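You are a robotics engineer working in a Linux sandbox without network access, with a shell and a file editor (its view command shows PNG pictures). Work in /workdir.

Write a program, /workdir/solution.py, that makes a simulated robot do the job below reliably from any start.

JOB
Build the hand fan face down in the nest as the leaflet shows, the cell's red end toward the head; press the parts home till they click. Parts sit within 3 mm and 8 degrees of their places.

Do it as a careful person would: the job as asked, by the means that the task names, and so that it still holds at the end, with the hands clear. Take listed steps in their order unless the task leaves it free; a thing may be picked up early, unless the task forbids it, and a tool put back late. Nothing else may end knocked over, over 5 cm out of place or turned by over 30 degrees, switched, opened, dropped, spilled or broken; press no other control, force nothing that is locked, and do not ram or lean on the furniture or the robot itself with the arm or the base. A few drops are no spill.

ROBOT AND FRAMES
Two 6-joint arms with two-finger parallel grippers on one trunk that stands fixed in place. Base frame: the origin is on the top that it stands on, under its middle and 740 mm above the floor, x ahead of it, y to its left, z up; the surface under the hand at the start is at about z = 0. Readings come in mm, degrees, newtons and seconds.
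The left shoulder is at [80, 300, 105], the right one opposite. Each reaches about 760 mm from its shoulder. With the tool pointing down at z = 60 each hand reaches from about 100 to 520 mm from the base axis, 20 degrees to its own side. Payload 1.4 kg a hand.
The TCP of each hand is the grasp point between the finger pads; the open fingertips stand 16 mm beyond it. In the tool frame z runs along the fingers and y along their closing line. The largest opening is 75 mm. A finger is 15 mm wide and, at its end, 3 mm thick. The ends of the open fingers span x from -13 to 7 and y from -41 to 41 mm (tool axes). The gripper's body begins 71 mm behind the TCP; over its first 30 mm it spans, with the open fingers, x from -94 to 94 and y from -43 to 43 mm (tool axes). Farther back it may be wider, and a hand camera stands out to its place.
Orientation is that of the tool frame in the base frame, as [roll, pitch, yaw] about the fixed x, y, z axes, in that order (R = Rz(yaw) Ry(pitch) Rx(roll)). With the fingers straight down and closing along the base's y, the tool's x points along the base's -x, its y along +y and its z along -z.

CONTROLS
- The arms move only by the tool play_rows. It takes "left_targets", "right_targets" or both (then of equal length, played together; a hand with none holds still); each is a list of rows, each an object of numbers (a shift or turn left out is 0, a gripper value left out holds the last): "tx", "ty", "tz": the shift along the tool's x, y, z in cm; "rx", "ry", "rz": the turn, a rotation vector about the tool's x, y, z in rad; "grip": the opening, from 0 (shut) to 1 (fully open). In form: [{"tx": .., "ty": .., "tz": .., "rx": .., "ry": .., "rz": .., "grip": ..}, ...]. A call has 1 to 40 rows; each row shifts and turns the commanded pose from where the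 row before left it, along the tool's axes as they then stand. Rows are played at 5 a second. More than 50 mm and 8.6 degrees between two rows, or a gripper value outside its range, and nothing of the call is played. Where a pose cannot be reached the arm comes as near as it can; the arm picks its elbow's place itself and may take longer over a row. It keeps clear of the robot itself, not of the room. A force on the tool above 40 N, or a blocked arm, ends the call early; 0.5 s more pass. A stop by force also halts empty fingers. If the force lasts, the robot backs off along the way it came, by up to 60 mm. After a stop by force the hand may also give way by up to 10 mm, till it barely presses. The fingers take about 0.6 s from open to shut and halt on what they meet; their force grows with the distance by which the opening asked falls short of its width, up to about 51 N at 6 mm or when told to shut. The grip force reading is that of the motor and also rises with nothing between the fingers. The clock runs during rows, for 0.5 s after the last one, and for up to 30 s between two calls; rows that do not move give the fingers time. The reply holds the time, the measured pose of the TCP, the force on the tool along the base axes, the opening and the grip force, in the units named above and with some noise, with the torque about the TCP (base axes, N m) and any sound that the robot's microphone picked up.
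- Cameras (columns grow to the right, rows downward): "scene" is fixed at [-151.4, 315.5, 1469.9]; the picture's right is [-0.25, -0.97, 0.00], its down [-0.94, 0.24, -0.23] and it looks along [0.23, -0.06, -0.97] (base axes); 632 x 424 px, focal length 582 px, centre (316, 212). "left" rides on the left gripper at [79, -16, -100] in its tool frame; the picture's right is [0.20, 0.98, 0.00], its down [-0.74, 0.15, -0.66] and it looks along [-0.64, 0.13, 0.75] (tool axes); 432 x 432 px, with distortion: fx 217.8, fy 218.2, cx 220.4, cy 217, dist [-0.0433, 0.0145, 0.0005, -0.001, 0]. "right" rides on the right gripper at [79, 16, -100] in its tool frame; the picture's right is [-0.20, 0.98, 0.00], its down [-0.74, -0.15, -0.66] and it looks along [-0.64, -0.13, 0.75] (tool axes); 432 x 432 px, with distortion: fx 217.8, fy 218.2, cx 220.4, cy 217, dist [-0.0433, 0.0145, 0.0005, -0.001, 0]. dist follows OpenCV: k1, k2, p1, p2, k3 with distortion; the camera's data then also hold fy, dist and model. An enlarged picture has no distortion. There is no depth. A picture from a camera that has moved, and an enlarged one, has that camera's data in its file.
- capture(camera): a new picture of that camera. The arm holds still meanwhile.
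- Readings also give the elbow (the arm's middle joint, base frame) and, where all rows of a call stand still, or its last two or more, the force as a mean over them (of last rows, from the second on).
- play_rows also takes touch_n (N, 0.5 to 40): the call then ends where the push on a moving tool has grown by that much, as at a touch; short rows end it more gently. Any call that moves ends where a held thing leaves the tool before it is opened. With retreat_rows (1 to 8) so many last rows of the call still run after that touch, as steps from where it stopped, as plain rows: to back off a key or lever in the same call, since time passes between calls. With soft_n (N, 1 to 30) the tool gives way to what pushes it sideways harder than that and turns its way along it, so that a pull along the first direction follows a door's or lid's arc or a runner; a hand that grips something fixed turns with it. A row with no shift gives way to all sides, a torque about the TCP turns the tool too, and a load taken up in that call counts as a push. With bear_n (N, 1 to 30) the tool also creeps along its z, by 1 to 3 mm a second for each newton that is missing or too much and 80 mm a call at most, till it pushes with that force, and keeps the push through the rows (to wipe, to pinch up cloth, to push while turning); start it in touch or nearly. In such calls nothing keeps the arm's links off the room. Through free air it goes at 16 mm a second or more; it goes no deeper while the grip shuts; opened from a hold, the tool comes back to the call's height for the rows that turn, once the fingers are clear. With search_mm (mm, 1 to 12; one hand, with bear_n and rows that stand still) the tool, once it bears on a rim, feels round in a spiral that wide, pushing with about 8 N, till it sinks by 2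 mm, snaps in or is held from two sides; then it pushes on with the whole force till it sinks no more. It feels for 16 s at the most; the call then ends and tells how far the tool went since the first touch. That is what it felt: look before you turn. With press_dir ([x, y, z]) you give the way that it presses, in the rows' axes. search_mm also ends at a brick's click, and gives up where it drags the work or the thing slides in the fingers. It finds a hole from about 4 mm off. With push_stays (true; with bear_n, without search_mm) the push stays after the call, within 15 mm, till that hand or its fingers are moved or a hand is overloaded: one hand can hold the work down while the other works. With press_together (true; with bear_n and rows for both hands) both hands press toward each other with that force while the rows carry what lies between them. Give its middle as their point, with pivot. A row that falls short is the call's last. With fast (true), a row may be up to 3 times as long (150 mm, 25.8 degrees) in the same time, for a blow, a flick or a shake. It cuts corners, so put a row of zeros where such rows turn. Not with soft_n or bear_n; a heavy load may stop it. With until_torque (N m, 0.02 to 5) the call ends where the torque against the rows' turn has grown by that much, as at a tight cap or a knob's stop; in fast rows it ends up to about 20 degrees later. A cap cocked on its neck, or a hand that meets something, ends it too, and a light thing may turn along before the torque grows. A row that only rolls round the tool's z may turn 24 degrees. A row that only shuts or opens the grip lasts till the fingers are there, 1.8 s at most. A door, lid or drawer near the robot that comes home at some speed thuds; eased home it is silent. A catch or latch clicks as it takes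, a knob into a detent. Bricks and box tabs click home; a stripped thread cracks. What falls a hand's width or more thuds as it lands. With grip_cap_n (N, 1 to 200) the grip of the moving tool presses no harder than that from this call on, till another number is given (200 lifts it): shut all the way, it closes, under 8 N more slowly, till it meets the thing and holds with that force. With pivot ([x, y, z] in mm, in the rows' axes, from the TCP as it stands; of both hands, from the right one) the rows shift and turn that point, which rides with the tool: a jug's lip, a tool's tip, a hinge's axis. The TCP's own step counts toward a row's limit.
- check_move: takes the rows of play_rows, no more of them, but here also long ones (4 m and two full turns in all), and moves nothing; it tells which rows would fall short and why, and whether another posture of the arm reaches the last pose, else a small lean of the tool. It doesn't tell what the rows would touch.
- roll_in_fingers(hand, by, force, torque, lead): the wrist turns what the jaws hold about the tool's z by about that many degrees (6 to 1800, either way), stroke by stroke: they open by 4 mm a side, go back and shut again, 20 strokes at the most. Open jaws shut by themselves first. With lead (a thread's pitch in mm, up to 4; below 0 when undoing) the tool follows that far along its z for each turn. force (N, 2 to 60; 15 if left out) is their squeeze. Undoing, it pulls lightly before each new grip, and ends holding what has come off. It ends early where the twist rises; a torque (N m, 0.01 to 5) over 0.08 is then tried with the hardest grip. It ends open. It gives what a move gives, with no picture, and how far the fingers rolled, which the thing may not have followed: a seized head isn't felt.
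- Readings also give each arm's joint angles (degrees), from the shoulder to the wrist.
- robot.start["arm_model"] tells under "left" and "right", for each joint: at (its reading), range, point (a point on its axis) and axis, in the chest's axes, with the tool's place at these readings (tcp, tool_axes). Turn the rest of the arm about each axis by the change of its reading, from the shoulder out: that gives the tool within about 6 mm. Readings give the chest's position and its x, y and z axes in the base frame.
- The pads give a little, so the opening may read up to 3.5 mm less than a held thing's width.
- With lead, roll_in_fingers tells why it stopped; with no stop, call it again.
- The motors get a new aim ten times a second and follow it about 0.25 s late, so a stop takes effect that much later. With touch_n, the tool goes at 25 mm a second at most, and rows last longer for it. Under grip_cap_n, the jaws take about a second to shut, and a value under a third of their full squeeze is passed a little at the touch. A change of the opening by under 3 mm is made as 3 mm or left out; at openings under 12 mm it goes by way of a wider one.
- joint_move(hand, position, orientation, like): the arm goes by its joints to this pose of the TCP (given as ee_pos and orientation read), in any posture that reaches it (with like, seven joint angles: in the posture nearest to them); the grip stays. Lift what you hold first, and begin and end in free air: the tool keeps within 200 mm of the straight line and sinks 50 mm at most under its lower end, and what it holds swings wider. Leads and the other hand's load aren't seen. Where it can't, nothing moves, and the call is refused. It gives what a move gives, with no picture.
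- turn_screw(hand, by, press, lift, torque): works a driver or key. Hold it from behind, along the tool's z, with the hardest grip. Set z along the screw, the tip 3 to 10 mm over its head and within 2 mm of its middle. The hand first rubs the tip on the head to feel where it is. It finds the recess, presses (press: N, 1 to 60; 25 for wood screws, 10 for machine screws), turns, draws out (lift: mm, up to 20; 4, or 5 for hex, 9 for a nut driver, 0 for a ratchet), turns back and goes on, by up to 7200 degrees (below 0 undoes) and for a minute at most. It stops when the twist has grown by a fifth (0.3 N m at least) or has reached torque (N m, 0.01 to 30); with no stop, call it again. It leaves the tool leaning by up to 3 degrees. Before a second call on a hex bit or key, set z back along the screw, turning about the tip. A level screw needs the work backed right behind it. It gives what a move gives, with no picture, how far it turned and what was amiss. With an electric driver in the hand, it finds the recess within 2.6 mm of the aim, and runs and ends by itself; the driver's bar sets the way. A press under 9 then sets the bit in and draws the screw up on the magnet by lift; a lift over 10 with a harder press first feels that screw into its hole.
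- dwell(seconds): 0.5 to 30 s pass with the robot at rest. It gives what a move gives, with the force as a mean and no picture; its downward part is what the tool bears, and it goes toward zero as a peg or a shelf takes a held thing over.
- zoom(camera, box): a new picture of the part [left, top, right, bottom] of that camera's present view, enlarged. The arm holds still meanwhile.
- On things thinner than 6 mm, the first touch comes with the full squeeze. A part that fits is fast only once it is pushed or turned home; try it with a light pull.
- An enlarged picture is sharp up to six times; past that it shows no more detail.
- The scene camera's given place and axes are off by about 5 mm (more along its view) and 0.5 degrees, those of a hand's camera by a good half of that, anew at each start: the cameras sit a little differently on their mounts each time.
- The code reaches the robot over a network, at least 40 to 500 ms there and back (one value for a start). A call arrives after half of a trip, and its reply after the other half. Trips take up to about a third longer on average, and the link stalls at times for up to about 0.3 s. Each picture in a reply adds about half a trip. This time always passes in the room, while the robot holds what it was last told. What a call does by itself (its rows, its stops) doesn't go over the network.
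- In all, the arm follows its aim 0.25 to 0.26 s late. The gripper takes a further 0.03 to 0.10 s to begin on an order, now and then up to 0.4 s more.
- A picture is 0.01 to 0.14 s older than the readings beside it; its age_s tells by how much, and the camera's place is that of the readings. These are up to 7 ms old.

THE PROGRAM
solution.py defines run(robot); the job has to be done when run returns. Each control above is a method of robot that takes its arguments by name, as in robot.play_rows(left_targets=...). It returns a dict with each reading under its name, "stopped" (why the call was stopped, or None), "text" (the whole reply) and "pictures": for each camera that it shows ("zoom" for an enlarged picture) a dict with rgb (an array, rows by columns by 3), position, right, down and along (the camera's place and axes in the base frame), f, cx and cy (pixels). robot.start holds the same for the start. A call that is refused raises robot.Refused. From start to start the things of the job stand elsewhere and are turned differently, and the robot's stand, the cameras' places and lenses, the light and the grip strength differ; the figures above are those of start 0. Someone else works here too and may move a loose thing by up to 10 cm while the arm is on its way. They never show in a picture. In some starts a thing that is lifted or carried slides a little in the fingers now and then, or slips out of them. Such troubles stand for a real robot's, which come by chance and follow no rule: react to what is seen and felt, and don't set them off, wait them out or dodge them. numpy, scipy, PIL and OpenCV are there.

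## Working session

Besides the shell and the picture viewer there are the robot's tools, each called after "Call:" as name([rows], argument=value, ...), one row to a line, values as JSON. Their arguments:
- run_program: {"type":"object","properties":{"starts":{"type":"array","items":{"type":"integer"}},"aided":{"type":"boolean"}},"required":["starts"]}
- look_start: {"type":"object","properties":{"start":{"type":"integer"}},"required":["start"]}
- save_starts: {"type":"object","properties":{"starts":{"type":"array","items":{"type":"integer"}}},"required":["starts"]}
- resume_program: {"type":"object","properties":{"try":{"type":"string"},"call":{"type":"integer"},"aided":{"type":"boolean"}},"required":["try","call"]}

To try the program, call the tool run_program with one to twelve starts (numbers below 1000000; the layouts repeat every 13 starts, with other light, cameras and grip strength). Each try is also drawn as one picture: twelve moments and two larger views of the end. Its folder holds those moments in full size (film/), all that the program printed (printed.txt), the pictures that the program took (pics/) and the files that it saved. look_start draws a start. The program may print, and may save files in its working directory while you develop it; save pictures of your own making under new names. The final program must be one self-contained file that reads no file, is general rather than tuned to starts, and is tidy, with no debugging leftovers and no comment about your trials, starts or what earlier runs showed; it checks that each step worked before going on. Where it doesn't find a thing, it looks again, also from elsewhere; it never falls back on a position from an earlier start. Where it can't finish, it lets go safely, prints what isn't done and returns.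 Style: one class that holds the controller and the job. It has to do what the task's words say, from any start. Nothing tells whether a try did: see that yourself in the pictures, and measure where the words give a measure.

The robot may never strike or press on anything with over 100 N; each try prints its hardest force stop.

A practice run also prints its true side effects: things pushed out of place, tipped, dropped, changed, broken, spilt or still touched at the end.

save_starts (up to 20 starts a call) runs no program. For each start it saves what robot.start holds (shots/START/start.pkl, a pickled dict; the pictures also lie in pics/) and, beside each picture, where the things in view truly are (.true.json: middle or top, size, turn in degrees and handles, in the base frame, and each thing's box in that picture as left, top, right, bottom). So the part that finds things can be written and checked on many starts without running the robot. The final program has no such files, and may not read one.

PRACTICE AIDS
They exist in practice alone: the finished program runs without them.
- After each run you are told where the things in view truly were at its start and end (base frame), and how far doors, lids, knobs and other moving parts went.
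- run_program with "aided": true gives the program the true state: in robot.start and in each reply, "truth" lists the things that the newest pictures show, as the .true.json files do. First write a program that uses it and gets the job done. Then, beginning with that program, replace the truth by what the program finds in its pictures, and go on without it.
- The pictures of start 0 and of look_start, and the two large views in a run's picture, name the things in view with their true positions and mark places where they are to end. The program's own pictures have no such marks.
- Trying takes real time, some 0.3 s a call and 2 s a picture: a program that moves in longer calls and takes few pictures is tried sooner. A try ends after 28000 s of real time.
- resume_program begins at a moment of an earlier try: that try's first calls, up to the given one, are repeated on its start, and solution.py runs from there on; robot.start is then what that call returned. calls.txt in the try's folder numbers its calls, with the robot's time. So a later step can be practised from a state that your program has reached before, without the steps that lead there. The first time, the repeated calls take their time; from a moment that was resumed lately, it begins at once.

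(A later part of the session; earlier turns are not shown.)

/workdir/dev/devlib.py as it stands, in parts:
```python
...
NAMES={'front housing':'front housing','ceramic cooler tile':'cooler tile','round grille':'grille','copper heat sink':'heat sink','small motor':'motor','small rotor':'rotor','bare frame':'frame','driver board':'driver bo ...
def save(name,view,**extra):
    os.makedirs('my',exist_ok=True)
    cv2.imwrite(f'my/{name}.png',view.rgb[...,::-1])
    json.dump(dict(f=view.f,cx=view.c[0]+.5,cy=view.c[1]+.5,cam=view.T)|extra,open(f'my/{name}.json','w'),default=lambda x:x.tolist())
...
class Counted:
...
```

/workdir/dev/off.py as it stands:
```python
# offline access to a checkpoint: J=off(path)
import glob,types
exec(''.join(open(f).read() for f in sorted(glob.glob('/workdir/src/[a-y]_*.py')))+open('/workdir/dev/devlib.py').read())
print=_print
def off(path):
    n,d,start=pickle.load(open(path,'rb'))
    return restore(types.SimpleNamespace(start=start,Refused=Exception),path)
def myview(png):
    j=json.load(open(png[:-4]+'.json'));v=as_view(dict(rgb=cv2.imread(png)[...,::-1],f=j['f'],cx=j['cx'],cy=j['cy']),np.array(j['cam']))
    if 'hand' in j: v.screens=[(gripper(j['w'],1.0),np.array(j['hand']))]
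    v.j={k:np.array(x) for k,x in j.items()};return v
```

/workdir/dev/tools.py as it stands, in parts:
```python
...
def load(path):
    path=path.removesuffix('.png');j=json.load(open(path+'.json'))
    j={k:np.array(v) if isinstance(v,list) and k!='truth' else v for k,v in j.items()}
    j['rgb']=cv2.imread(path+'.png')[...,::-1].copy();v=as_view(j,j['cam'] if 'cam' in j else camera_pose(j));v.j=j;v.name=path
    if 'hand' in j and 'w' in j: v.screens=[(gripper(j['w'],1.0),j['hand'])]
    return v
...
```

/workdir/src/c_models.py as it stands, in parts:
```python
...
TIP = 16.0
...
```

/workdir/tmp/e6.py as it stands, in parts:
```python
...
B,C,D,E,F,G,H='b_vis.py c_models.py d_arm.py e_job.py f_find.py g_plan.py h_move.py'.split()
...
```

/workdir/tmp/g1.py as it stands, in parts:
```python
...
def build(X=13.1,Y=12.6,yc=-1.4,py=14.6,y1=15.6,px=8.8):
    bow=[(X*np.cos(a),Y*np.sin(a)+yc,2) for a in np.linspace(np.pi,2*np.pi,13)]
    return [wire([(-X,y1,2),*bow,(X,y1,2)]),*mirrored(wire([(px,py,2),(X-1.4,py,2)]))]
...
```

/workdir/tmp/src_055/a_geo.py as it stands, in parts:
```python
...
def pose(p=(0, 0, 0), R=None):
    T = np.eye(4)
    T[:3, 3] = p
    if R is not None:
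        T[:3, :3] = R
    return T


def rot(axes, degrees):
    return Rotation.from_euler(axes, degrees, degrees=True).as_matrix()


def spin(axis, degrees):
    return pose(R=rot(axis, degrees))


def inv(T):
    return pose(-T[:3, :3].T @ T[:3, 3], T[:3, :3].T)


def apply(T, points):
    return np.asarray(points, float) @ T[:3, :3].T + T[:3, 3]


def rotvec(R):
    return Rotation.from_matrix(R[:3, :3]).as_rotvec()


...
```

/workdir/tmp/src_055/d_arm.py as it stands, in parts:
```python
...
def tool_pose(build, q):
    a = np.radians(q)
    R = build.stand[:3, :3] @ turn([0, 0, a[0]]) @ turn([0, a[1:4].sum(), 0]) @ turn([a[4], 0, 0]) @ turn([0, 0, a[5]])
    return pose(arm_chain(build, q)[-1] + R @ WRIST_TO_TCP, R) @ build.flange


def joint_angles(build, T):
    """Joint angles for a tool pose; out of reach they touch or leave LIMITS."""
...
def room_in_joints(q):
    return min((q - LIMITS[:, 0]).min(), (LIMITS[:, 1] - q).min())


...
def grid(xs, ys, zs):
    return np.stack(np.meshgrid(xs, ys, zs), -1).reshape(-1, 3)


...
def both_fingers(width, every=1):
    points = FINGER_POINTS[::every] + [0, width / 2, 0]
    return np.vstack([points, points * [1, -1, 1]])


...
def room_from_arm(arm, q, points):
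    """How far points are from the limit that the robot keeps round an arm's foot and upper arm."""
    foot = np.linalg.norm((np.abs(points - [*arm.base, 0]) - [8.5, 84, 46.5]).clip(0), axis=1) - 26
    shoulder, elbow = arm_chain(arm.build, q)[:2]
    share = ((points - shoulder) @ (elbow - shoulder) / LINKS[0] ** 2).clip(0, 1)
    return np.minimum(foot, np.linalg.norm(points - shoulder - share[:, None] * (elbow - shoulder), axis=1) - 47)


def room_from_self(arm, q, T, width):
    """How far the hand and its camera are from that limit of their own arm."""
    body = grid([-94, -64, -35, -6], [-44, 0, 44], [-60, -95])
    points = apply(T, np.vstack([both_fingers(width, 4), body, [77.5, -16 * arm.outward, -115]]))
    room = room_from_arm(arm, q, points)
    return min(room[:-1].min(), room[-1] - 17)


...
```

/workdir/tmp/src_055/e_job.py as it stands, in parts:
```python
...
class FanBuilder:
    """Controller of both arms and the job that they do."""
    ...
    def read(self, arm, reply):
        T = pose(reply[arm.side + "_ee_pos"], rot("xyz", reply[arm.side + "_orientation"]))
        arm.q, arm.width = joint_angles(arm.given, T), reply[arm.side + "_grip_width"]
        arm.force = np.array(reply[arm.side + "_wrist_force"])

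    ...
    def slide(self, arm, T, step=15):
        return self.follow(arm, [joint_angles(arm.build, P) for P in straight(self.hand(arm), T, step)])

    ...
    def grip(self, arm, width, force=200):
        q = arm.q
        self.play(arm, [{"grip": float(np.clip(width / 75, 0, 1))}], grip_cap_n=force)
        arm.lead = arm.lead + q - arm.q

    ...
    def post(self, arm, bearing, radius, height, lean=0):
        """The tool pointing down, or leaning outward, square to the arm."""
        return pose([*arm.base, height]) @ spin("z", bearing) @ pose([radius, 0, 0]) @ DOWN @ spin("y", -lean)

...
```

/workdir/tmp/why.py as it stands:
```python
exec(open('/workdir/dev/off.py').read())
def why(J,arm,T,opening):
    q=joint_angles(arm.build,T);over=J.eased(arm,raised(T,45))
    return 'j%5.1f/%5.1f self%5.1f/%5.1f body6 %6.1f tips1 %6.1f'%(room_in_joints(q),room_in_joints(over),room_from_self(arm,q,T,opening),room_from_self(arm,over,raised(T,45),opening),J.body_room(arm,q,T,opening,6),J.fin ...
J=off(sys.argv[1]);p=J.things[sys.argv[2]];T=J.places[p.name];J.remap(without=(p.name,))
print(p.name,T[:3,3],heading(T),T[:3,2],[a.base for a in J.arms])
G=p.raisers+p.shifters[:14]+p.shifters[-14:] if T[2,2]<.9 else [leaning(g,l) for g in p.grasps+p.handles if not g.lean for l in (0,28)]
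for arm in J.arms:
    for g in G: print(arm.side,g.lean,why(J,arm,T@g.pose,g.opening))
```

```bash
cd /workdir && for d in runs/036_* runs/039_* runs/049_* runs/055_*; do echo -n "$(basename $d): "; grep -E "TROUBLE" $d/log.txt | sed 's/TROUBLE //' | sort | uniq -c | sed -E 's/ +/ /g; s/the //g' | tr '\n' ';' | cut -c1-230; echo; done
```

```text
036_start13:  1 fingers missed motor; 3 motor is not to be seen;

036_start14:  7 no grasp reaches motor; 1 motor is no longer where it was;

036_start15:  1 fingers missed wire loop; 1 wire loop is not in its seat; 1 wire loop slipped out of fingers; 1 there is no room to set wire loop down;

036_start16:  1 fingers missed front housing; 1 motor is no longer where it was;

036_start17: 
036_start18:  1 driver board is not in its seat;

036_start19:  7 no grasp reaches wire loop; 1 wire loop is not in its seat;

036_start20: 
036_start21: 
036_start22:  1 fingers missed motor; 1 motor is not to be seen;

036_start23:  4 no grasp reaches motor; 1 motor slipped out of fingers;

036_start24:  8 no grasp reaches motor;

039_start25:  8 right arm was stopped on its way;

039_start26:  1 fingers missed wire loop;

039_start27:  7 no grasp reaches wire loop; 1 rotor is no longer where it was; 1 wire loop is not in its seat;

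039_start28:  1 wire loop is not in its seat;

039_start29:  1 fingers missed front housing; 1 right arm was stopped on its way;

039_start30: 
039_start31:  1 cell is no longer where it was; 1 motor slipped out of fingers;

039_start32: 
039_start33:  1 motor is no longer where it was; 1 wire loop is not in its seat;

039_start34:  1 fingers missed front housing;

039_start35: 
039_start36:  1 trim ring slipped out of fingers;

049_start37:  8 wire loop is not in its seat;

049_start38:  2 no grasp reaches wire loop; 1 wire loop is not in its seat;

049_start39:  1 left arm was stopped on its way;

049_start40:  1 fingers missed wire loop; 1 motor is no longer where it was;

049_start41:  1 wire loop is not in its seat;

049_start42:  1 fingers missed wire loop;

049_start43: 
049_start44: 
049_start45: 
049_start46: 
049_start47:  1 fingers missed grille;

049_start48:  1 front housing is no longer where it was; 7 wire loop is not in its seat;

055_start49: 
055_start50: 
055_start51: 
055_start52:  7 no grasp reaches motor; 1 motor is no longer where it was;

055_start53:  1 motor is no longer where it was;

055_start54:  1 grille is no longer where it was;

055_start55: 
055_start56: 
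055_start57:  1 grille is no longer where it was;

055_start58:  1 motor is no longer where it was;

055_start59: 
055_start60:  1 front housing is no longer where it was; 1 heat sink slipped out of fingers;
```

```bash
cd /workdir && python3 - <<'E'
exec(open('/workdir/dev/off.py').read())
for d in sorted(glob.glob('runs/055_*')):
    J=off(glob.glob(d+'/cp_*surveyed.pk')[0]);s=int(d[-2:])%13
    tr={NAMES.get(t['name'],t['name']):t for t in json.load(open('/workdir/shots/%d/pics/000_scene.true.json'%s))['things']}
    P=np.array([(*apply(T,J.things[n].middle)[:2],*tr[n]['centre'][:2]) for n,T in J.places.items() if n in tr and n not in('back shell','frame')])
    b=J.arms[0].base;E=P[:,:2]-P[:,2:];R=P[:,2:]-b
    A=np.zeros((2*len(P),3));A[0::2,0]=1;A[1::2,1]=1;A[0::2,2]=-R[:,1];A[1::2,2]=R[:,0]
    x=least_squares(lambda x:A@x-E.ravel(),np.zeros(3),loss='cauchy',f_scale=2).x
    print(d,J.arms[0].side,x[:2],round(np.degrees(x[2]),2),'rms',np.median(np.abs(A@x-E.ravel())).round(1),'stand z',J.arms[0].build.stand[2,3].round(1),J.arms[0].errors[3].round(1))
E
```

```text
runs/055_start49 left [13.76 -1.05] -1.32 rms 0.6 stand z -3.9 -3.2
runs/055_start50 left [-1.82  1.89] 0.54 rms 0.4 stand z -5.1 -0.2
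runs/055_start51 left [-5.09  0.22] 0.35 rms 0.5 stand z -5.6 1.7
runs/055_start52 left [-8.24  0.84] 0.49 rms 0.4 stand z -7.9 2.6
runs/055_start53 right [ 0.36 -2.12] 0.39 rms 0.4 stand z -9.7 0.7
runs/055_start54 left [ 9.75 -1.69] -0.25 rms 0.5 stand z -5.4 -1.6
runs/055_start55 right [-10.66   2.09] -0.76 rms 0.8 stand z -8.6 3.3
runs/055_start56 left [-1.55 -2.04] 0.33 rms 0.6 stand z -4.9 0.5
runs/055_start57 left [3.1  0.67] 0.01 rms 0.5 stand z -4.8 -0.6
runs/055_start58 left [1.21 0.07] -0.29 rms 0.4 stand z -4.5 -0.4
runs/055_start59 left [-6.75  3.  ] 0.75 rms 0.3 stand z -6.5 1.7
runs/055_start60 left [-0.33 -1.07] -0.44 rms 0.6 stand z -4.5 0.1
```

```bash
cd /workdir && python3 - <<'E'
exec(open('/workdir/dev/off.py').read())
rows=[]
for d in sorted(glob.glob('runs/055_*')+glob.glob('runs/049_*')):
    J=off(glob.glob(d+'/cp_*surveyed.pk')[0]);s=int(d[-2:])%13;st=J.robot.start
    tr={NAMES.get(t['name'],t['name']):t for t in json.load(open('/workdir/shots/%d/pics/000_scene.true.json'%s))['things']}
    P=np.array([(*apply(T,J.things[n].middle)[:2],*tr[n]['centre'][:2]) for n,T in J.places.items() if n in tr and n not in('back shell','frame')])
    A0=J.arms[0];b=A0.base;E=P[:,:2]-P[:,2:];R=P[:,2:]-b
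    A=np.zeros((2*len(P),3));A[0::2,0]=1;A[1::2,1]=1;A[0::2,2]=-R[:,1];A[1::2,2]=R[:,0]
    x=least_squares(lambda x:A@x-E.ravel(),np.zeros(3),loss='cauchy',f_scale=2).x
    T=pose(st[A0.side+'_ee_pos'],rot('xyz',st[A0.side+'_orientation']));q=joint_angles(A0.given,T)
    jr=np.array(st[A0.side+'_joint angles'])
    e=A0.errors.copy();e[0]=-np.degrees(x[2])
    t=tool_pose(A0.given,q+e)[:3,3]-T[:3,3]
    print(d[-2:],A0.side[0],'t',x[:2],'z %.1f'%A0.build.stand[2,3],'pred',t,'q',q,'read',jr)
    rows.append((x[0],x[1],A0.build.stand[2,3],*e))
np.save('tmp/tt.npy',rows)
E
```

```text
37 l t [-1.2   1.35] z -4.1 pred [ 0.92  1.27 -3.44] q [-0.46 25.36 75.95 79.78  0.41 -0.66] read [ 0.5 25.3  0.  76.1 79.7 89.6  0.7]
38 l t [-4.91 -0.14] z -4.6 pred [-5.84 -2.82  1.56] q [-0.47 25.24 76.16 79.59  0.51 -0.57] read [ 0.5 25.2  0.  76.2 79.5 89.5  0.6]
39 l t [-8.87  1.19] z -7.8 pred [-8.08 -1.02  4.8 ] q [-0.44 25.16 76.63 78.91  0.41 -0.54] read [ 0.5 25.2  0.  76.6 78.9 89.6  0.6]
40 r t [ 0.15 -2.17] z -9.0 pred [1.49 2.37 2.99] q [ 0.51 26.41 73.65 81.93 -0.42  0.71] read [ 0.5 26.4  0.  73.7 81.9 89.6  0.7]
41 l t [ 9.59 -2.29] z -4.8 pred [ 9.01 -3.73  0.19] q [-0.52 25.45 75.85 80.7   0.42 -0.62] read [ 0.5 25.3  0.  76.  80.6 89.5  0.6]
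42 r t [-10.32   1.78] z -8.2 pred [-12.86   8.91   5.07] q [ 0.47 26.27 73.72 81.31 -0.52  0.67] read [ 0.5 26.3  0.  73.6 81.3 89.5  0.6]
43 l t [-3.57 -2.76] z -5.0 pred [-0.61 -5.83 -1.82] q [-0.5  25.34 75.51 80.24  0.51 -0.6 ] read [ 0.5 25.4  0.  75.4 80.3 89.5  0.6]
44 l t [2.34 0.47] z -5.2 pred [4.04 1.24 1.46] q [-0.54 25.29 76.13 79.67  0.51 -0.74] read [ 0.5 25.3  0.  76.1 79.7 89.4  0.7]
45 l t [ 2.28 -0.35] z -3.0 pred [ 3.42 -1.46  0.4 ] q [-0.46 25.34 75.78 79.87  0.51 -0.66] read [ 0.5 25.4  0.  75.8 79.9 89.5  0.6]
46 l t [-6.85  2.92] z -4.8 pred [-5.39  0.22 -1.51] q [-0.41 25.33 76.01 79.56  0.41 -0.61] read [ 0.5 25.3  0.  76.1 79.5 89.6  0.6]
47 l t [ 0.18 -0.75] z -2.6 pred [ 1.52 -1.17 -3.2 ] q [-0.53 25.57 72.82 82.7   0.51 -0.63] read [ 0.5 25.6  0.  72.8 82.7 89.5  0.7]
48 l t [0.4  0.44] z -5.3 pred [ 2.67 -0.74  1.27] q [-0.53 25.4  75.36 80.44  0.51 -0.63] read [ 0.5 25.4  0.  75.4 80.4 89.5  0.7]
49 l t [13.76 -1.05] z -3.9 pred [15.19  4.99  0.4 ] q [-0.5  25.22 74.97 81.1   0.51 -0.5 ] read [ 0.6 25.2  0.  75.  81.  89.5  0.5]
50 l t [-1.82  1.89] z -5.1 pred [ 0.62  0.52 -2.44] q [-0.47 25.29 76.08 79.72  0.41 -0.67] read [ 0.5 25.3  0.  76.1 79.7 89.6  0.7]
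51 l t [-5.09  0.22] z -5.6 pred [-6.4  -2.02  2.71] q [-0.5  25.28 76.1  79.51  0.51 -0.6 ] read [ 0.5 25.3  0.  76.1 79.5 89.5  0.6]
52 l t [-8.24  0.84] z -7.9 pred [-8.38 -0.35  5.4 ] q [-0.47 25.21 76.56 78.93  0.41 -0.57] read [ 0.5 25.2  0.  76.5 79.  89.6  0.6]
53 r t [ 0.36 -2.12] z -9.7 pred [1.49 1.93 3.75] q [ 0.51 26.46 73.62 81.91 -0.42  0.71] read [ 0.5 26.4  0.  73.7 81.9 89.6  0.7]
54 l t [ 9.75 -1.69] z -5.4 pred [ 9.23 -3.66  1.19] q [-0.52 25.4  75.99 80.61  0.42 -0.62] read [ 0.5 25.3  0.  76.1 80.5 89.5  0.6]
55 r t [-10.66   2.09] z -8.6 pred [-12.86  10.99   6.56] q [ 0.47 26.29 73.68 81.32 -0.52  0.67] read [ 0.5 26.3  0.  73.6 81.3 89.5  0.6]
56 l t [-1.55 -2.04] z -4.9 pred [-1.27 -5.41 -0.12] q [-0.52 25.31 75.62 80.16  0.51 -0.62] read [ 0.5 25.3  0.  75.6 80.1 89.5  0.6]
57 l t [3.1  0.67] z -4.8 pred [3.8  0.87 1.5 ] q [-0.48 25.26 76.04 79.69  0.61 -0.68] read [ 0.5 25.3  0.  76.1 79.7 89.4  0.7]
58 l t [1.21 0.07] z -4.5 pred [ 3.36 -1.38  1.87] q [-0.51 25.29 75.88 79.82  0.51 -0.71] read [ 0.5 25.4  0.  75.8 79.9 89.5  0.6]
59 l t [-6.75  3.  ] z -6.5 pred [-5.87  1.14  0.77] q [-0.43 25.23 76.09 79.48  0.41 -0.63] read [ 0.5 25.3  0.  76.1 79.5 89.6  0.6]
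60 l t [-0.33 -1.07] z -4.5 pred [ 1.32 -1.81 -0.07] q [-0.53 25.63 72.65 82.81  0.51 -0.63] read [ 0.5 25.6  0.  72.8 82.7 89.4  0.6]
```

```bash
cd /workdir && ls -d runs/024* runs/025*; ls dev tmp | tr '\n' ' '; echo; sed -n '/^def run/,$p' runs/025_*/solution.py | head -60; grep -h "out of reach" runs/055_*/log.txt runs/049_*/log.txt | cut -c1-260 | head -8; grep -c "out of reach" runs/055_*/log.txt runs/049_*/log.txt
```

```text
runs/024_start8
runs/025_start8
dev: cases.py devlib.py fake.py full.py geo.py lib0.py m.py off.py res.sh seg.sh sm.py t1.py t2.py t3.py t4.py tools.py vis.py  tmp: Vs.pk a.png a011.py a011b.py an1.py an2.pk an2.py an3.py b.png body.py c.png c.py c1.py c2.py c3.py c4.py c_0415_sight_cell.png c_0434_sight_cell.png cal.py crop.py dips.py e1.py e2.py e3.py e4.py e5.py e6.py e7.py e8.py ed.py f1.py f1.txt f2.py f2.txt f3.py f4.py f5.py f6.py f7.py f8.py fing.py firsts.py fr.py fr2.py frame.pk frameP.pk g1.py g2.py inhand.py kin.py kin2.py kin3.py kin4.py leaf.jpg lh.py lm.py loopbody.py lowfit.py lp.py lq.py lq2.py lr.py ls.py lt.py lu.py lx.py ly.py m.jpg m.png m2.png m_1_1.1_1.png m_3_0.8_0.png m_3_0.8_1.png m_3_0.9_0.png m_3_1.1_1.png m_5_0.8_1.png m_5_0.9_1.png map.png map.py map14.png map18.png mast.py mont.py mt.py mt2.py my nest.pk nest.py nest2.py o1 o2 ov ov.py ov0.png ov12.png ov6.png placed.py plot.py r.npy r1.py remat.py sets.pk shellP.pk shellP2.pk slids.py src_036 src_039 src_046 src_049 src_055 src_ctx2 src_ctx3 src_ctx5a stalls.py start13 start14 start15 start17 start18 start3 start8 t.py t4_body.py tt.npy why.py 
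def run(robot):
    J=restore(robot,'/workdir/runs/023_start8/cp_0358_built_driver_board.pk')
    A=J.arms[0]
    J.grip(A,27)
    J.travel(A,J.post(A,0,230,110))
    rng=np.random.default_rng(2);out=[]
    T0=tool_pose(A.given,A.q+A.lead)
    while len(out)<1200:
        b,r,z,yaw,ly,lx=rng.uniform((-85,60,18,-120,-38,-20),(85,170,130,120,38,20))
        if rng.random()<.7: z=rng.uniform(18,50)
        if rng.random()<.5: lx=0
        T=J.post(A,b,r,z)@spin('z',yaw)@pose([0,0,TIP])@spin('yx',[ly,lx])@pose([0,0,-TIP])
        q=joint_angles(A.given,T)
        if room_in_joints(q)<1: continue
        mid=T.copy();mid[:3,3]=J.post(A,b,260,90)[:3,3]
        if room_in_joints(joint_angles(A.given,mid))<1: continue
        P=[T0,J.post(A,b/2,260,90),J.post(A,b,260,90),mid,T]
        rows=[dict(zip(("tx","ty","tz","rx","ry","rz"),np.r_[D[:3,3]/10,rotvec(D)].tolist())) for a,b in zip(P,P[1:]) for D in [inv(a)@b]]
        try: t=robot.check_move(left_targets=rows)['text']
        except robot.Refused as e: t='REF '+str(e)
        out.append((q,T,t))
    pickle.dump(out,open('checks.pk','wb'))
  #278  left hand out of reach, approached as far as the arm can: row 2 (row 2: the arm would meet the robot's body; short by 4.0 mm and 0.0 degrees)
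  #547  left hand out of reach, approached as far as the arm can: row 1 (row 1: the arm would meet the robot's body; short by 13.0 mm and 1.0 degrees)
  #549  left hand out of reach, approached as far as the arm can: row 1 (row 1: the arm would meet the robot's body; short by 4.0 mm and 3.0 degrees)
  #916  left hand out of reach, approached as far as the arm can: row 2 (row 2: the arm would meet the robot's body; short by 13.0 mm and 7.0 degrees)
  #917  left hand out of reach, approached as far as the arm can: row 1 (row 1: the arm would meet the robot's body; short by 6.0 mm and 0.0 degrees)
  #481  left hand out of reach, approached as far as the arm can: row 3 (row 3: joint 4 at its end (1 is at the shoulder); short by 8.0 mm and 0.0 degrees)
runs/055_start49/log.txt:3
runs/055_start50/log.txt:0
runs/055_start51/log.txt:0
runs/055_start52/log.txt:0
runs/055_start53/log.txt:0
runs/055_start54/log.txt:0
runs/055_start55/log.txt:0
runs/055_start56/log.txt:0
runs/055_start57/log.txt:0
runs/055_start58/log.txt:0
runs/055_start59/log.txt:0
runs/055_start60/log.txt:0
runs/049_start37/log.txt:0
runs/049_start38/log.txt:0
runs/049_start39/log.txt:2
runs/049_start40/log.txt:0
runs/049_start41/log.txt:0
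runs/049_start42/log.txt:0
runs/049_start43/log.txt:0
runs/049_start44/log.txt:0
runs/049_start45/log.txt:1
runs/049_start46/log.txt:0
runs/049_start47/log.txt:0
runs/049_start48/log.txt:0
```

```bash
cd /workdir && cat > tmp/body.py <<'E'
def run(robot):
    J=FanBuilder(Counted(robot))
    A=J.arms[0]
    J.slide(A,J.post(A,0,200,130),30)
    J.grip(A,27)
    rng=np.random.default_rng(2);out=[]
    T0=tool_pose(A.given,A.q+A.lead)
    while len(out)<450:
        b,r,z,yaw,ly,lx=rng.uniform((-100,50,18,-120,-38,-20),(100,170,130,120,38,20))
        if rng.random()<.7: z=rng.uniform(18,50)
        if rng.random()<.5: lx=0
        T=J.post(A,b,r,z)@spin('z',yaw)@pose([0,0,TIP])@spin('yx',[ly,lx])@pose([0,0,-TIP])
        q=joint_angles(A.given,T)
        if room_in_joints(q)<5 or abs(room_from_self(A,q,T,27))>14: continue
        mid=T.copy();mid[:3,3]=J.post(A,b,260,90)[:3,3]
        if room_in_joints(joint_angles(A.given,mid))<1: continue
        P=[T0,J.post(A,b/2,260,90),J.post(A,b,260,90),mid,T]
        rows=[dict(zip(("tx","ty","tz","rx","ry","rz"),np.r_[D[:3,3]/10,rotvec(D)].tolist())) for a,b in zip(P,P[1:]) for D in [inv(a)@b]]
        try: t=robot.check_move(left_targets=rows)['text']
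        except robot.Refused as e: t='REF '+str(e)
        out.append((q,T,t))
    pickle.dump(out,open('checks.pk','wb'))
E
./mk tmp/body.py
```

```text
built
```

Call:
run_program(starts=[49,52])

```text
start 49: the program ran to its end; ended at 32 s after 452 calls; force stops 0; side effects: none; picture: runs/057_start49/film.png
truly, at the start (base frame, mm): front housing middle [118.0, 449.0, 13.0], turned 109.0 degrees; ceramic cooler tile middle [233.0, 354.0, 16.0], turned -102.0 degrees; round grille middle [103.0, -86.0, 6.0], turned -134.0 degrees; copper heat sink middle [367.0, 259.0, 5.0], turned 162.0 degrees; small rotor middle [138.0, 228.0, 8.0], turned -99.0 degrees; bare frame middle [327.0, 497.0, 9.0], turned 142.0 degrees; driver board middle [222.0, 305.0, 19.0], turned -102.0 degrees; banded cell middle [446.0, 93.0, 9.0], turned 20.0 degrees; cell clamp middle [270.0, 64.0, 6.0], turned -24.0 degrees; wire loop middle [210.0, 257.0, 16.0], turned -102.0 degrees; open back shell middle [350.0, 8.0, 17.0], turned -13.0 degrees; trim ring middle [300.0, -186.0, 5.0], turned 157.0 degrees; parts pallet middle [222.0, 305.0, 8.0], turned -102.0 degrees; carton of trim rings middle [599.0, -345.0, 55.0], turned -88.0 degrees; hand fan leaflet middle [592.0, 180.0, 133.0], turned -87.0 degrees; carton of rotors middle [593.0, -155.0, 85.0], turned -89.0 degrees
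truly, at the end (base frame, mm): front housing middle [118.0, 449.0, 13.0], turned 109.0 degrees; ceramic cooler tile middle [233.0, 354.0, 16.0], turned -102.0 degrees; round grille middle [103.0, -86.0, 6.0], turned -134.0 degrees; copper heat sink middle [367.0, 259.0, 5.0], turned 162.0 degrees; small motor middle [346.0, 611.0, 8.0], turned -139.0 degrees; small rotor middle [138.0, 228.0, 8.0], turned -99.0 degrees; bare frame middle [327.0, 497.0, 9.0], turned 142.0 degrees; driver board middle [222.0, 305.0, 19.0], turned -102.0 degrees; banded cell middle [446.0, 93.0, 9.0], turned 20.0 degrees; cell clamp middle [270.0, 64.0, 6.0], turned -24.0 degrees; wire loop middle [210.0, 257.0, 16.0], turned -102.0 degrees; open back shell middle [350.0, 8.0, 17.0], turned -13.0 degrees; trim ring middle [300.0, -186.0, 5.0], turned 157.0 degrees; parts pallet middle [222.0, 305.0, 8.0], turned -102.0 degrees; carton of trim rings middle [599.0, -345.0, 55.0], turned -88.0 degrees; carton of rotors middle [593.0, -155.0, 85.0], turned -89.0 degrees

start 52: the program ran to its end; ended at 160 s after 452 calls; force stops 0; side effects: none; picture: runs/057_start52/film.png
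truly, at the start (base frame, mm): front housing middle [170.0, 53.0, 13.0], turned 150.0 degrees; round grille middle [347.0, -78.0, 6.0], turned -148.0 degrees; copper heat sink middle [240.0, 85.0, 5.0], turned -90.0 degrees; small motor middle [113.0, 460.0, 8.0], turned 155.0 degrees; bare frame middle [156.0, 598.0, 9.0], turned 15.0 degrees; driver board middle [204.0, 374.0, 19.0], turned -123.0 degrees; banded cell middle [186.0, -61.0, 9.0], turned -150.0 degrees; cell clamp middle [383.0, 266.0, 6.0], turned -99.0 degrees; wire loop middle [176.0, 332.0, 16.0], turned -123.0 degrees; open back shell middle [348.0, 109.0, 17.0], turned 19.0 degrees; trim ring middle [9.0, 130.0, 5.0], turned -63.0 degrees; hand fan leaflet middle [548.0, 235.0, 133.0], turned -87.0 degrees; carton of trim rings middle [549.0, -295.0, 55.0], turned -88.0 degrees; parts pallet middle [204.0, 374.0, 8.0], turned -123.0 degrees; carton of rotors middle [543.0, -105.0, 85.0], turned -89.0 degrees; carton of drums middle [543.0, -525.0, 55.0], turned -92.0 degrees
truly, at the end (base frame, mm): front housing middle [170.0, 53.0, 13.0], turned 150.0 degrees; ceramic cooler tile middle [232.0, 416.0, 16.0], turned -123.0 degrees; round grille middle [347.0, -78.0, 6.0], turned -148.0 degrees; copper heat sink middle [240.0, 85.0, 5.0], turned -90.0 degrees; small rotor middle [300.0, 564.0, 8.0], turned 158.0 degrees; driver board middle [204.0, 374.0, 19.0], turned -123.0 degrees; banded cell middle [186.0, -61.0, 9.0], turned -150.0 degrees; cell clamp middle [383.0, 266.0, 6.0], turned -99.0 degrees; wire loop middle [176.0, 332.0, 16.0], turned -123.0 degrees; open back shell middle [348.0, 109.0, 17.0], turned 19.0 degrees; trim ring middle [9.0, 130.0, 5.0], turned -63.0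 degrees; parts pallet middle [204.0, 374.0, 8.0], turned -123.0 degrees; carton of trim rings middle [549.0, -295.0, 55.0], turned -88.0 degrees; carton of rotors middle [543.0, -105.0, 85.0], turned -89.0 degrees; carton of drums middle [543.0, -525.0, 55.0], turned -92.0 degrees; hand fan leaflet middle [548.0, 235.0, 133.0], turned -87.0 degrees
```

```bash
cd /workdir && cat > tmp/sc.py <<'E'
exec(open('/workdir/dev/off.py').read())
for s in (49,52):
    J=off(glob.glob('runs/055_start%d/cp_*surveyed.pk'%s)[0]);A=J.arms[0];out=pickle.load(open('runs/057_start%d/checks.pk'%s,'rb'))
    if s==49:
        import collections;print(collections.Counter(re.sub(r'[\d.]+','#',t)[:200] for q,T,t in out).most_common(5))
    hit=np.array([("robot's body" in t or 'itself' in t) for q,T,t in out]);N=SimpleNamespace(**vars(A)|dict(build=A.given))
    def score(f):
        r=np.array([f(q,T) for q,T,t in out]);ths=np.arange(-10,10,.5);e=[((r<th)!=hit).mean() for th in ths];k=np.argmin(e)
        return 'err %.3f at %.1f; worst hit %.1f worst free %.1f'%(e[k],ths[k],r[hit].max(),r[~hit].min())
    print(s,hit.mean())
    print('reading',score(lambda q,T:room_from_self(N,q,T,27)))
    print('mine',score(lambda q,T:room_from_self(A,q+A.errors,tool_pose(A.build,q+A.errors),27)))
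    t={49:[13.8,-1,0],52:[-8.2,.8,0]}[s]
    def tr(q,T):
        P=pose(-np.array(t))@tool_pose(A.build,q+A.errors);return room_from_self(N,joint_angles(A.given,P),P,27)
    print('truth',score(tr))
E
python3 tmp/sc.py
```

```text
[('every row is in reach', 187), ("left hand would fall short: row # (row #: the arm would meet the robot's body; short by # mm and # degrees; no clear posture reaches the last pose from here)", 67), ("left hand would fall short: row # (row #: the arm would meet the robot's body; short by # mm and # degrees; no clear posture reaches the last pose from here; it does with the tool turned by [-#, #, #]", 62), ("left hand would fall short: row # (row #: the arm would meet the robot's body; short by # mm and # degrees; no clear posture reaches the last pose from here; it does with the tool turned by [-#, #, -#", 44), ("left hand would fall short: row # (row #: the arm would meet the robot's body; short by # mm and # degrees; no clear posture reaches the last pose from here; it does with the tool turned by [-#, -#, -", 20)]
49 0.5844444444444444
reading err 0.107 at 0.5; worst hit 13.1 worst free -3.4
mine err 0.176 at 9.5; worst hit 25.6 worst free 1.3
truth err 0.213 at 5.0; worst hit 28.6 worst free -13.4
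52 0.5533333333333333
reading err 0.104 at 1.5; worst hit 13.1 worst free -5.3
mine err 0.109 at -3.0; worst hit 9.5 worst free -6.8
truth err 0.144 at -1.0; worst hit 10.6 worst free -6.7
```

```bash
cd /workdir && cat > tmp/sc2.py <<'E'
exec(open('/workdir/dev/off.py').read())
J=off(glob.glob('runs/055_start49/cp_*surveyed.pk')[0]);A=J.arms[0];N=SimpleNamespace(**vars(A)|dict(build=A.given))
out=sum([pickle.load(open(f,'rb')) for f in glob.glob('runs/057_*/checks.pk')],[])
body = grid([-94, -64, -35, -6], [-44, 0, 44], [-60, -95])
L=np.vstack([both_fingers(27, 4), body, [77.5, -16, -115]])
for q,T,t in out:
    hit="robot's body" in t;r=room_from_self(N,q,T,27)
    if hit and r>3.5 or not hit and r<-3:
        P=apply(T,L);rr=room_from_arm(N,q,P);rr[-1]-=17;k=rr.argmin()
        print(hit,round(r,1),q.round(),L[k].round(),(P[k]-[*A.base,0]).round(),re.findall(r'row \d+: |short by [\d.]+ mm and [\d.]+',t))
E
python3 tmp/sc2.py | sort | head -70
```

```text
False -3.4 [-26. -47. 154.  63.  36.  72.] [ -6. -44. -95.] [ 37. -45. 120.] []
False -3.6 [-26. -47. 154.  63.  36.  72.] [ -6. -44. -95.] [ 37. -45. 120.] []
False -5.4 [ -14.  -47.  154.   63.   -4. -104.] [-64.  44. -95.] [ 58.  -0. 120.] []
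True 10.7 [-104.  -27.  145.   62.   -1.   88.] [-33. -27. -25.] [ -16. -116.   62.] ['row 3: ', 'short by 0.0 mm and 70.0']
True 10.8 [-104.  -27.  145.   62.   -1.   88.] [-33. -27. -25.] [ -16. -116.   62.] ['row 3: ', 'short by 0.0 mm and 70.0']
True 11.4 [-105.  -14.  139.   65.  -11.   50.] [  2. -20.  -3.] [  25. -117.   52.] ['row 4: ', 'short by 46.0 mm and 0.0']
True 11.5 [-111.  -24.  148.   57.  -11.   85.] [-47. -34. -42.] [ -24. -114.   63.] ['row 3: ', 'short by 0.0 mm and 71.0']
True 11.6 [-105.  -14.  139.   65.  -11.   50.] [  2. -20.  -3.] [  25. -117.   52.] ['row 4: ', 'short by 49.0 mm and 0.0']
True 11.6 [-111.  -24.  148.   57.  -11.   85.] [-47. -34. -42.] [ -24. -114.   63.] ['row 3: ', 'short by 0.0 mm and 72.0']
True 12.3 [-113.    6.  136.   63.  -20.   37.] [  6. -30. -34.] [   5. -120.   59.] ['row 3: ', 'short by 0.0 mm and 21.0']
True 12.5 [-113.    6.  136.   63.  -20.   37.] [  6. -30. -34.] [   5. -120.   59.] ['row 3: ', 'short by 0.0 mm and 23.0']
True 12.8 [-120.   -0.  138.   64.  -20.   41.] [  6. -24. -18.] [   5. -122.   56.] ['row 3: ', 'short by 0.0 mm and 43.0']
True 12.9 [-116.   -5.  135.   64.  -10.   36.] [  6. -19.   1.] [ -11. -123.   40.] ['row 3: ', 'short by 0.0 mm and 54.0']
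True 13.0 [-120.   -0.  138.   64.  -20.   41.] [  6. -24. -18.] [   5. -122.   56.] ['row 3: ', 'short by 0.0 mm and 43.0']
True 13.1 [-116.   -5.  135.   64.  -10.   36.] [  6. -19.   1.] [ -11. -123.   40.] ['row 3: ', 'short by 1.0 mm and 54.0']
True 3.7 [-33. -38. 150.  63. -13. -70.] [ -6.  44. -60.] [ 60. -34.  92.] ['row 4: ', 'short by 5.0 mm and 0.0']
True 3.8 [  3. -11. 153.  58. -22.  45.] [ -6. -44. -95.] [63. 27. 95.] ['row 4: ', 'short by 5.0 mm and 0.0']
True 3.8 [ 73.  -4. 139.  71.  11. -21.] [-33.  27. -25.] [35. 98. 50.] ['row 4: ', 'short by 4.0 mm and 0.0']
True 3.8 [ 73.  -4. 139.  71.  11. -21.] [-33.  27. -25.] [35. 98. 50.] ['row 4: ', 'short by 7.0 mm and 0.0']
True 3.9 [ 74. -44. 149.  65.  19.  61.] [ -6. -44. -60.] [ 40.  56. 105.] ['row 4: ', 'short by 8.0 mm and 0.0']
True 4.0 [ 74. -44. 149.  65.  19.  61.] [ -6. -44. -60.] [ 40.  57. 105.] ['row 4: ', 'short by 6.0 mm and 0.0']
True 4.4 [  7.  -8. 136.  56.  -1.  10.] [  78.  -16. -115.] [ 82.  16. 147.] ['row 4: ', 'short by 7.0 mm and 0.0']
True 4.4 [ -85.  -26.  147.   60.   -2. -105.] [-49.  30. -34.] [  10. -110.   62.] ['row 2: ', 'short by 26.0 mm and 6.0']
True 4.4 [ 11. -33. 152.  59.  -3. -40.] [ -6.  44. -95.] [ 65.  25. 115.] ['row 4: ', 'short by 8.0 mm and 0.0']
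True 4.5 [ 13. -28. 149.  69. -20. -97.] [ -6.  44. -60.] [66. 11. 84.] ['row 4: ', 'short by 4.0 mm and 0.0']
True 4.6 [ -85.  -26.  147.   60.   -2. -105.] [-49.  30. -34.] [  10. -110.   62.] ['row 2: ', 'short by 26.0 mm and 6.0']
True 4.8 [-52.  -8. 136.  57. -18.  -6.] [  78.  -16. -115.] [ 43. -72. 143.] ['row 4: ', 'short by 4.0 mm and 0.0']
True 5.0 [-52.  -8. 136.  57. -18.  -6.] [  78.  -16. -115.] [ 43. -72. 143.] ['row 4: ', 'short by 4.0 mm and 0.0']
True 5.5 [-31. -50. 136.  78.  15.  39.] [  78.  -16. -115.] [ 23.  43. 189.] ['row 4: ', 'short by 23.0 mm and 0.0']
True 8.1 [-107.  -24.  148.   58.   -8.   82.] [-30. -30. -34.] [  -7. -116.   58.] ['row 3: ', 'short by 0.0 mm and 58.0']
True 8.3 [-107.  -24.  148.   58.   -8.   82.] [-30. -30. -34.] [  -7. -116.   58.] ['row 3: ', 'short by 1.0 mm and 58.0']
```

```bash
cd /workdir; python3 - <<'E'
import pickle
st=pickle.load(open('/workdir/shots/0/start.pkl','rb'));print(st['arm_model']['left']['range'])
E
grep -n "room_in_joints\|room_from_self\|room_from_arm\|\.rest\b" src/*.py dev/*.py tmp/why.py | cut -c1-190
```

```text
[[-148.0, 173.0], [-88.0, 118.0], [0.0, 0.0], [2.0, 175.0], [-88.0, 88.0], [2.0, 178.0], [-118.0, 118.0]]
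src/d_arm.py:54:def room_in_joints(q):
src/d_arm.py:100:def room_from_arm(arm, q, points):
src/d_arm.py:108:def room_from_self(arm, q, T, width):
src/d_arm.py:112:    room = room_from_arm(arm, q, points)
src/e_job.py:29:        arm.rest = joint_angles(arm.given, self.post(arm, 75 * arm.outward, 200, 130))
src/e_job.py:168:            return room_from_arm(other, other.rest, points).min()
src/e_job.py:169:        return min(room_from_arm(other, other.q, points).min(), other.bulk.query(points)[0].min() - 12)
src/e_job.py:180:        if room_in_joints(q) < 1 or room_from_self(arm, q, T, arm.width) < 2 + gap / 2:
src/e_job.py:290:        self.travel(arm, tool_pose(arm.build, arm.rest))
src/e_job.py:404:                found += [q] * bool(room_in_joints(q) > 4 and self.airy(arm, q, 21))
src/g_plan.py:8:        joints = min(room_in_joints(q), room_in_joints(over))
src/g_plan.py:11:        near = min(room_from_self(arm, q, T, opening), room_from_self(arm, over, raised(T, 45), opening))
src/g_plan.py:93:            _, way.low, way.rest = max(options, key=lambda o: o[0])
src/h_move.py:111:        self.places[part.name] = load.rest
src/h_move.py:292:            T = max(pair, key=lambda T: room_in_joints(joint_angles(arm.build, T)))
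dev/devlib.py:53:        A.rest=joint_angles(A.given,J.post(A,75*A.outward,200,130));A.bulk=None
dev/fake.py:8:            if room_in_joints(q)<-1.5: s.notes_.append('LIMIT%s'%np.round(q));break
dev/t2.py:50:                if T[2,3]>50 and room_in_joints(q)>4 and J.airy(A,q,20) and np.linalg.norm(T[:2,3]-A.base)>190: C.append((T,unit((T@A.mount)[:3,3]-P)))
dev/t4.py:50:                if T[2,3]>50 and room_in_joints(q)>4 and J.airy(A,q,20) and np.linalg.norm(T[:2,3]-A.base)>190: C.append((T,unit((T@A.mount)[:3,3]-P)))
tmp/why.py:4:    return 'j%5.1f/%5.1f self%5.1f/%5.1f body6 %6.1f tips1 %6.1f'%(room_in_joints(q),room_in_joints(over),room_from_self(arm,q,T,opening),room_from_self(arm,over,raised(T,45),op
```

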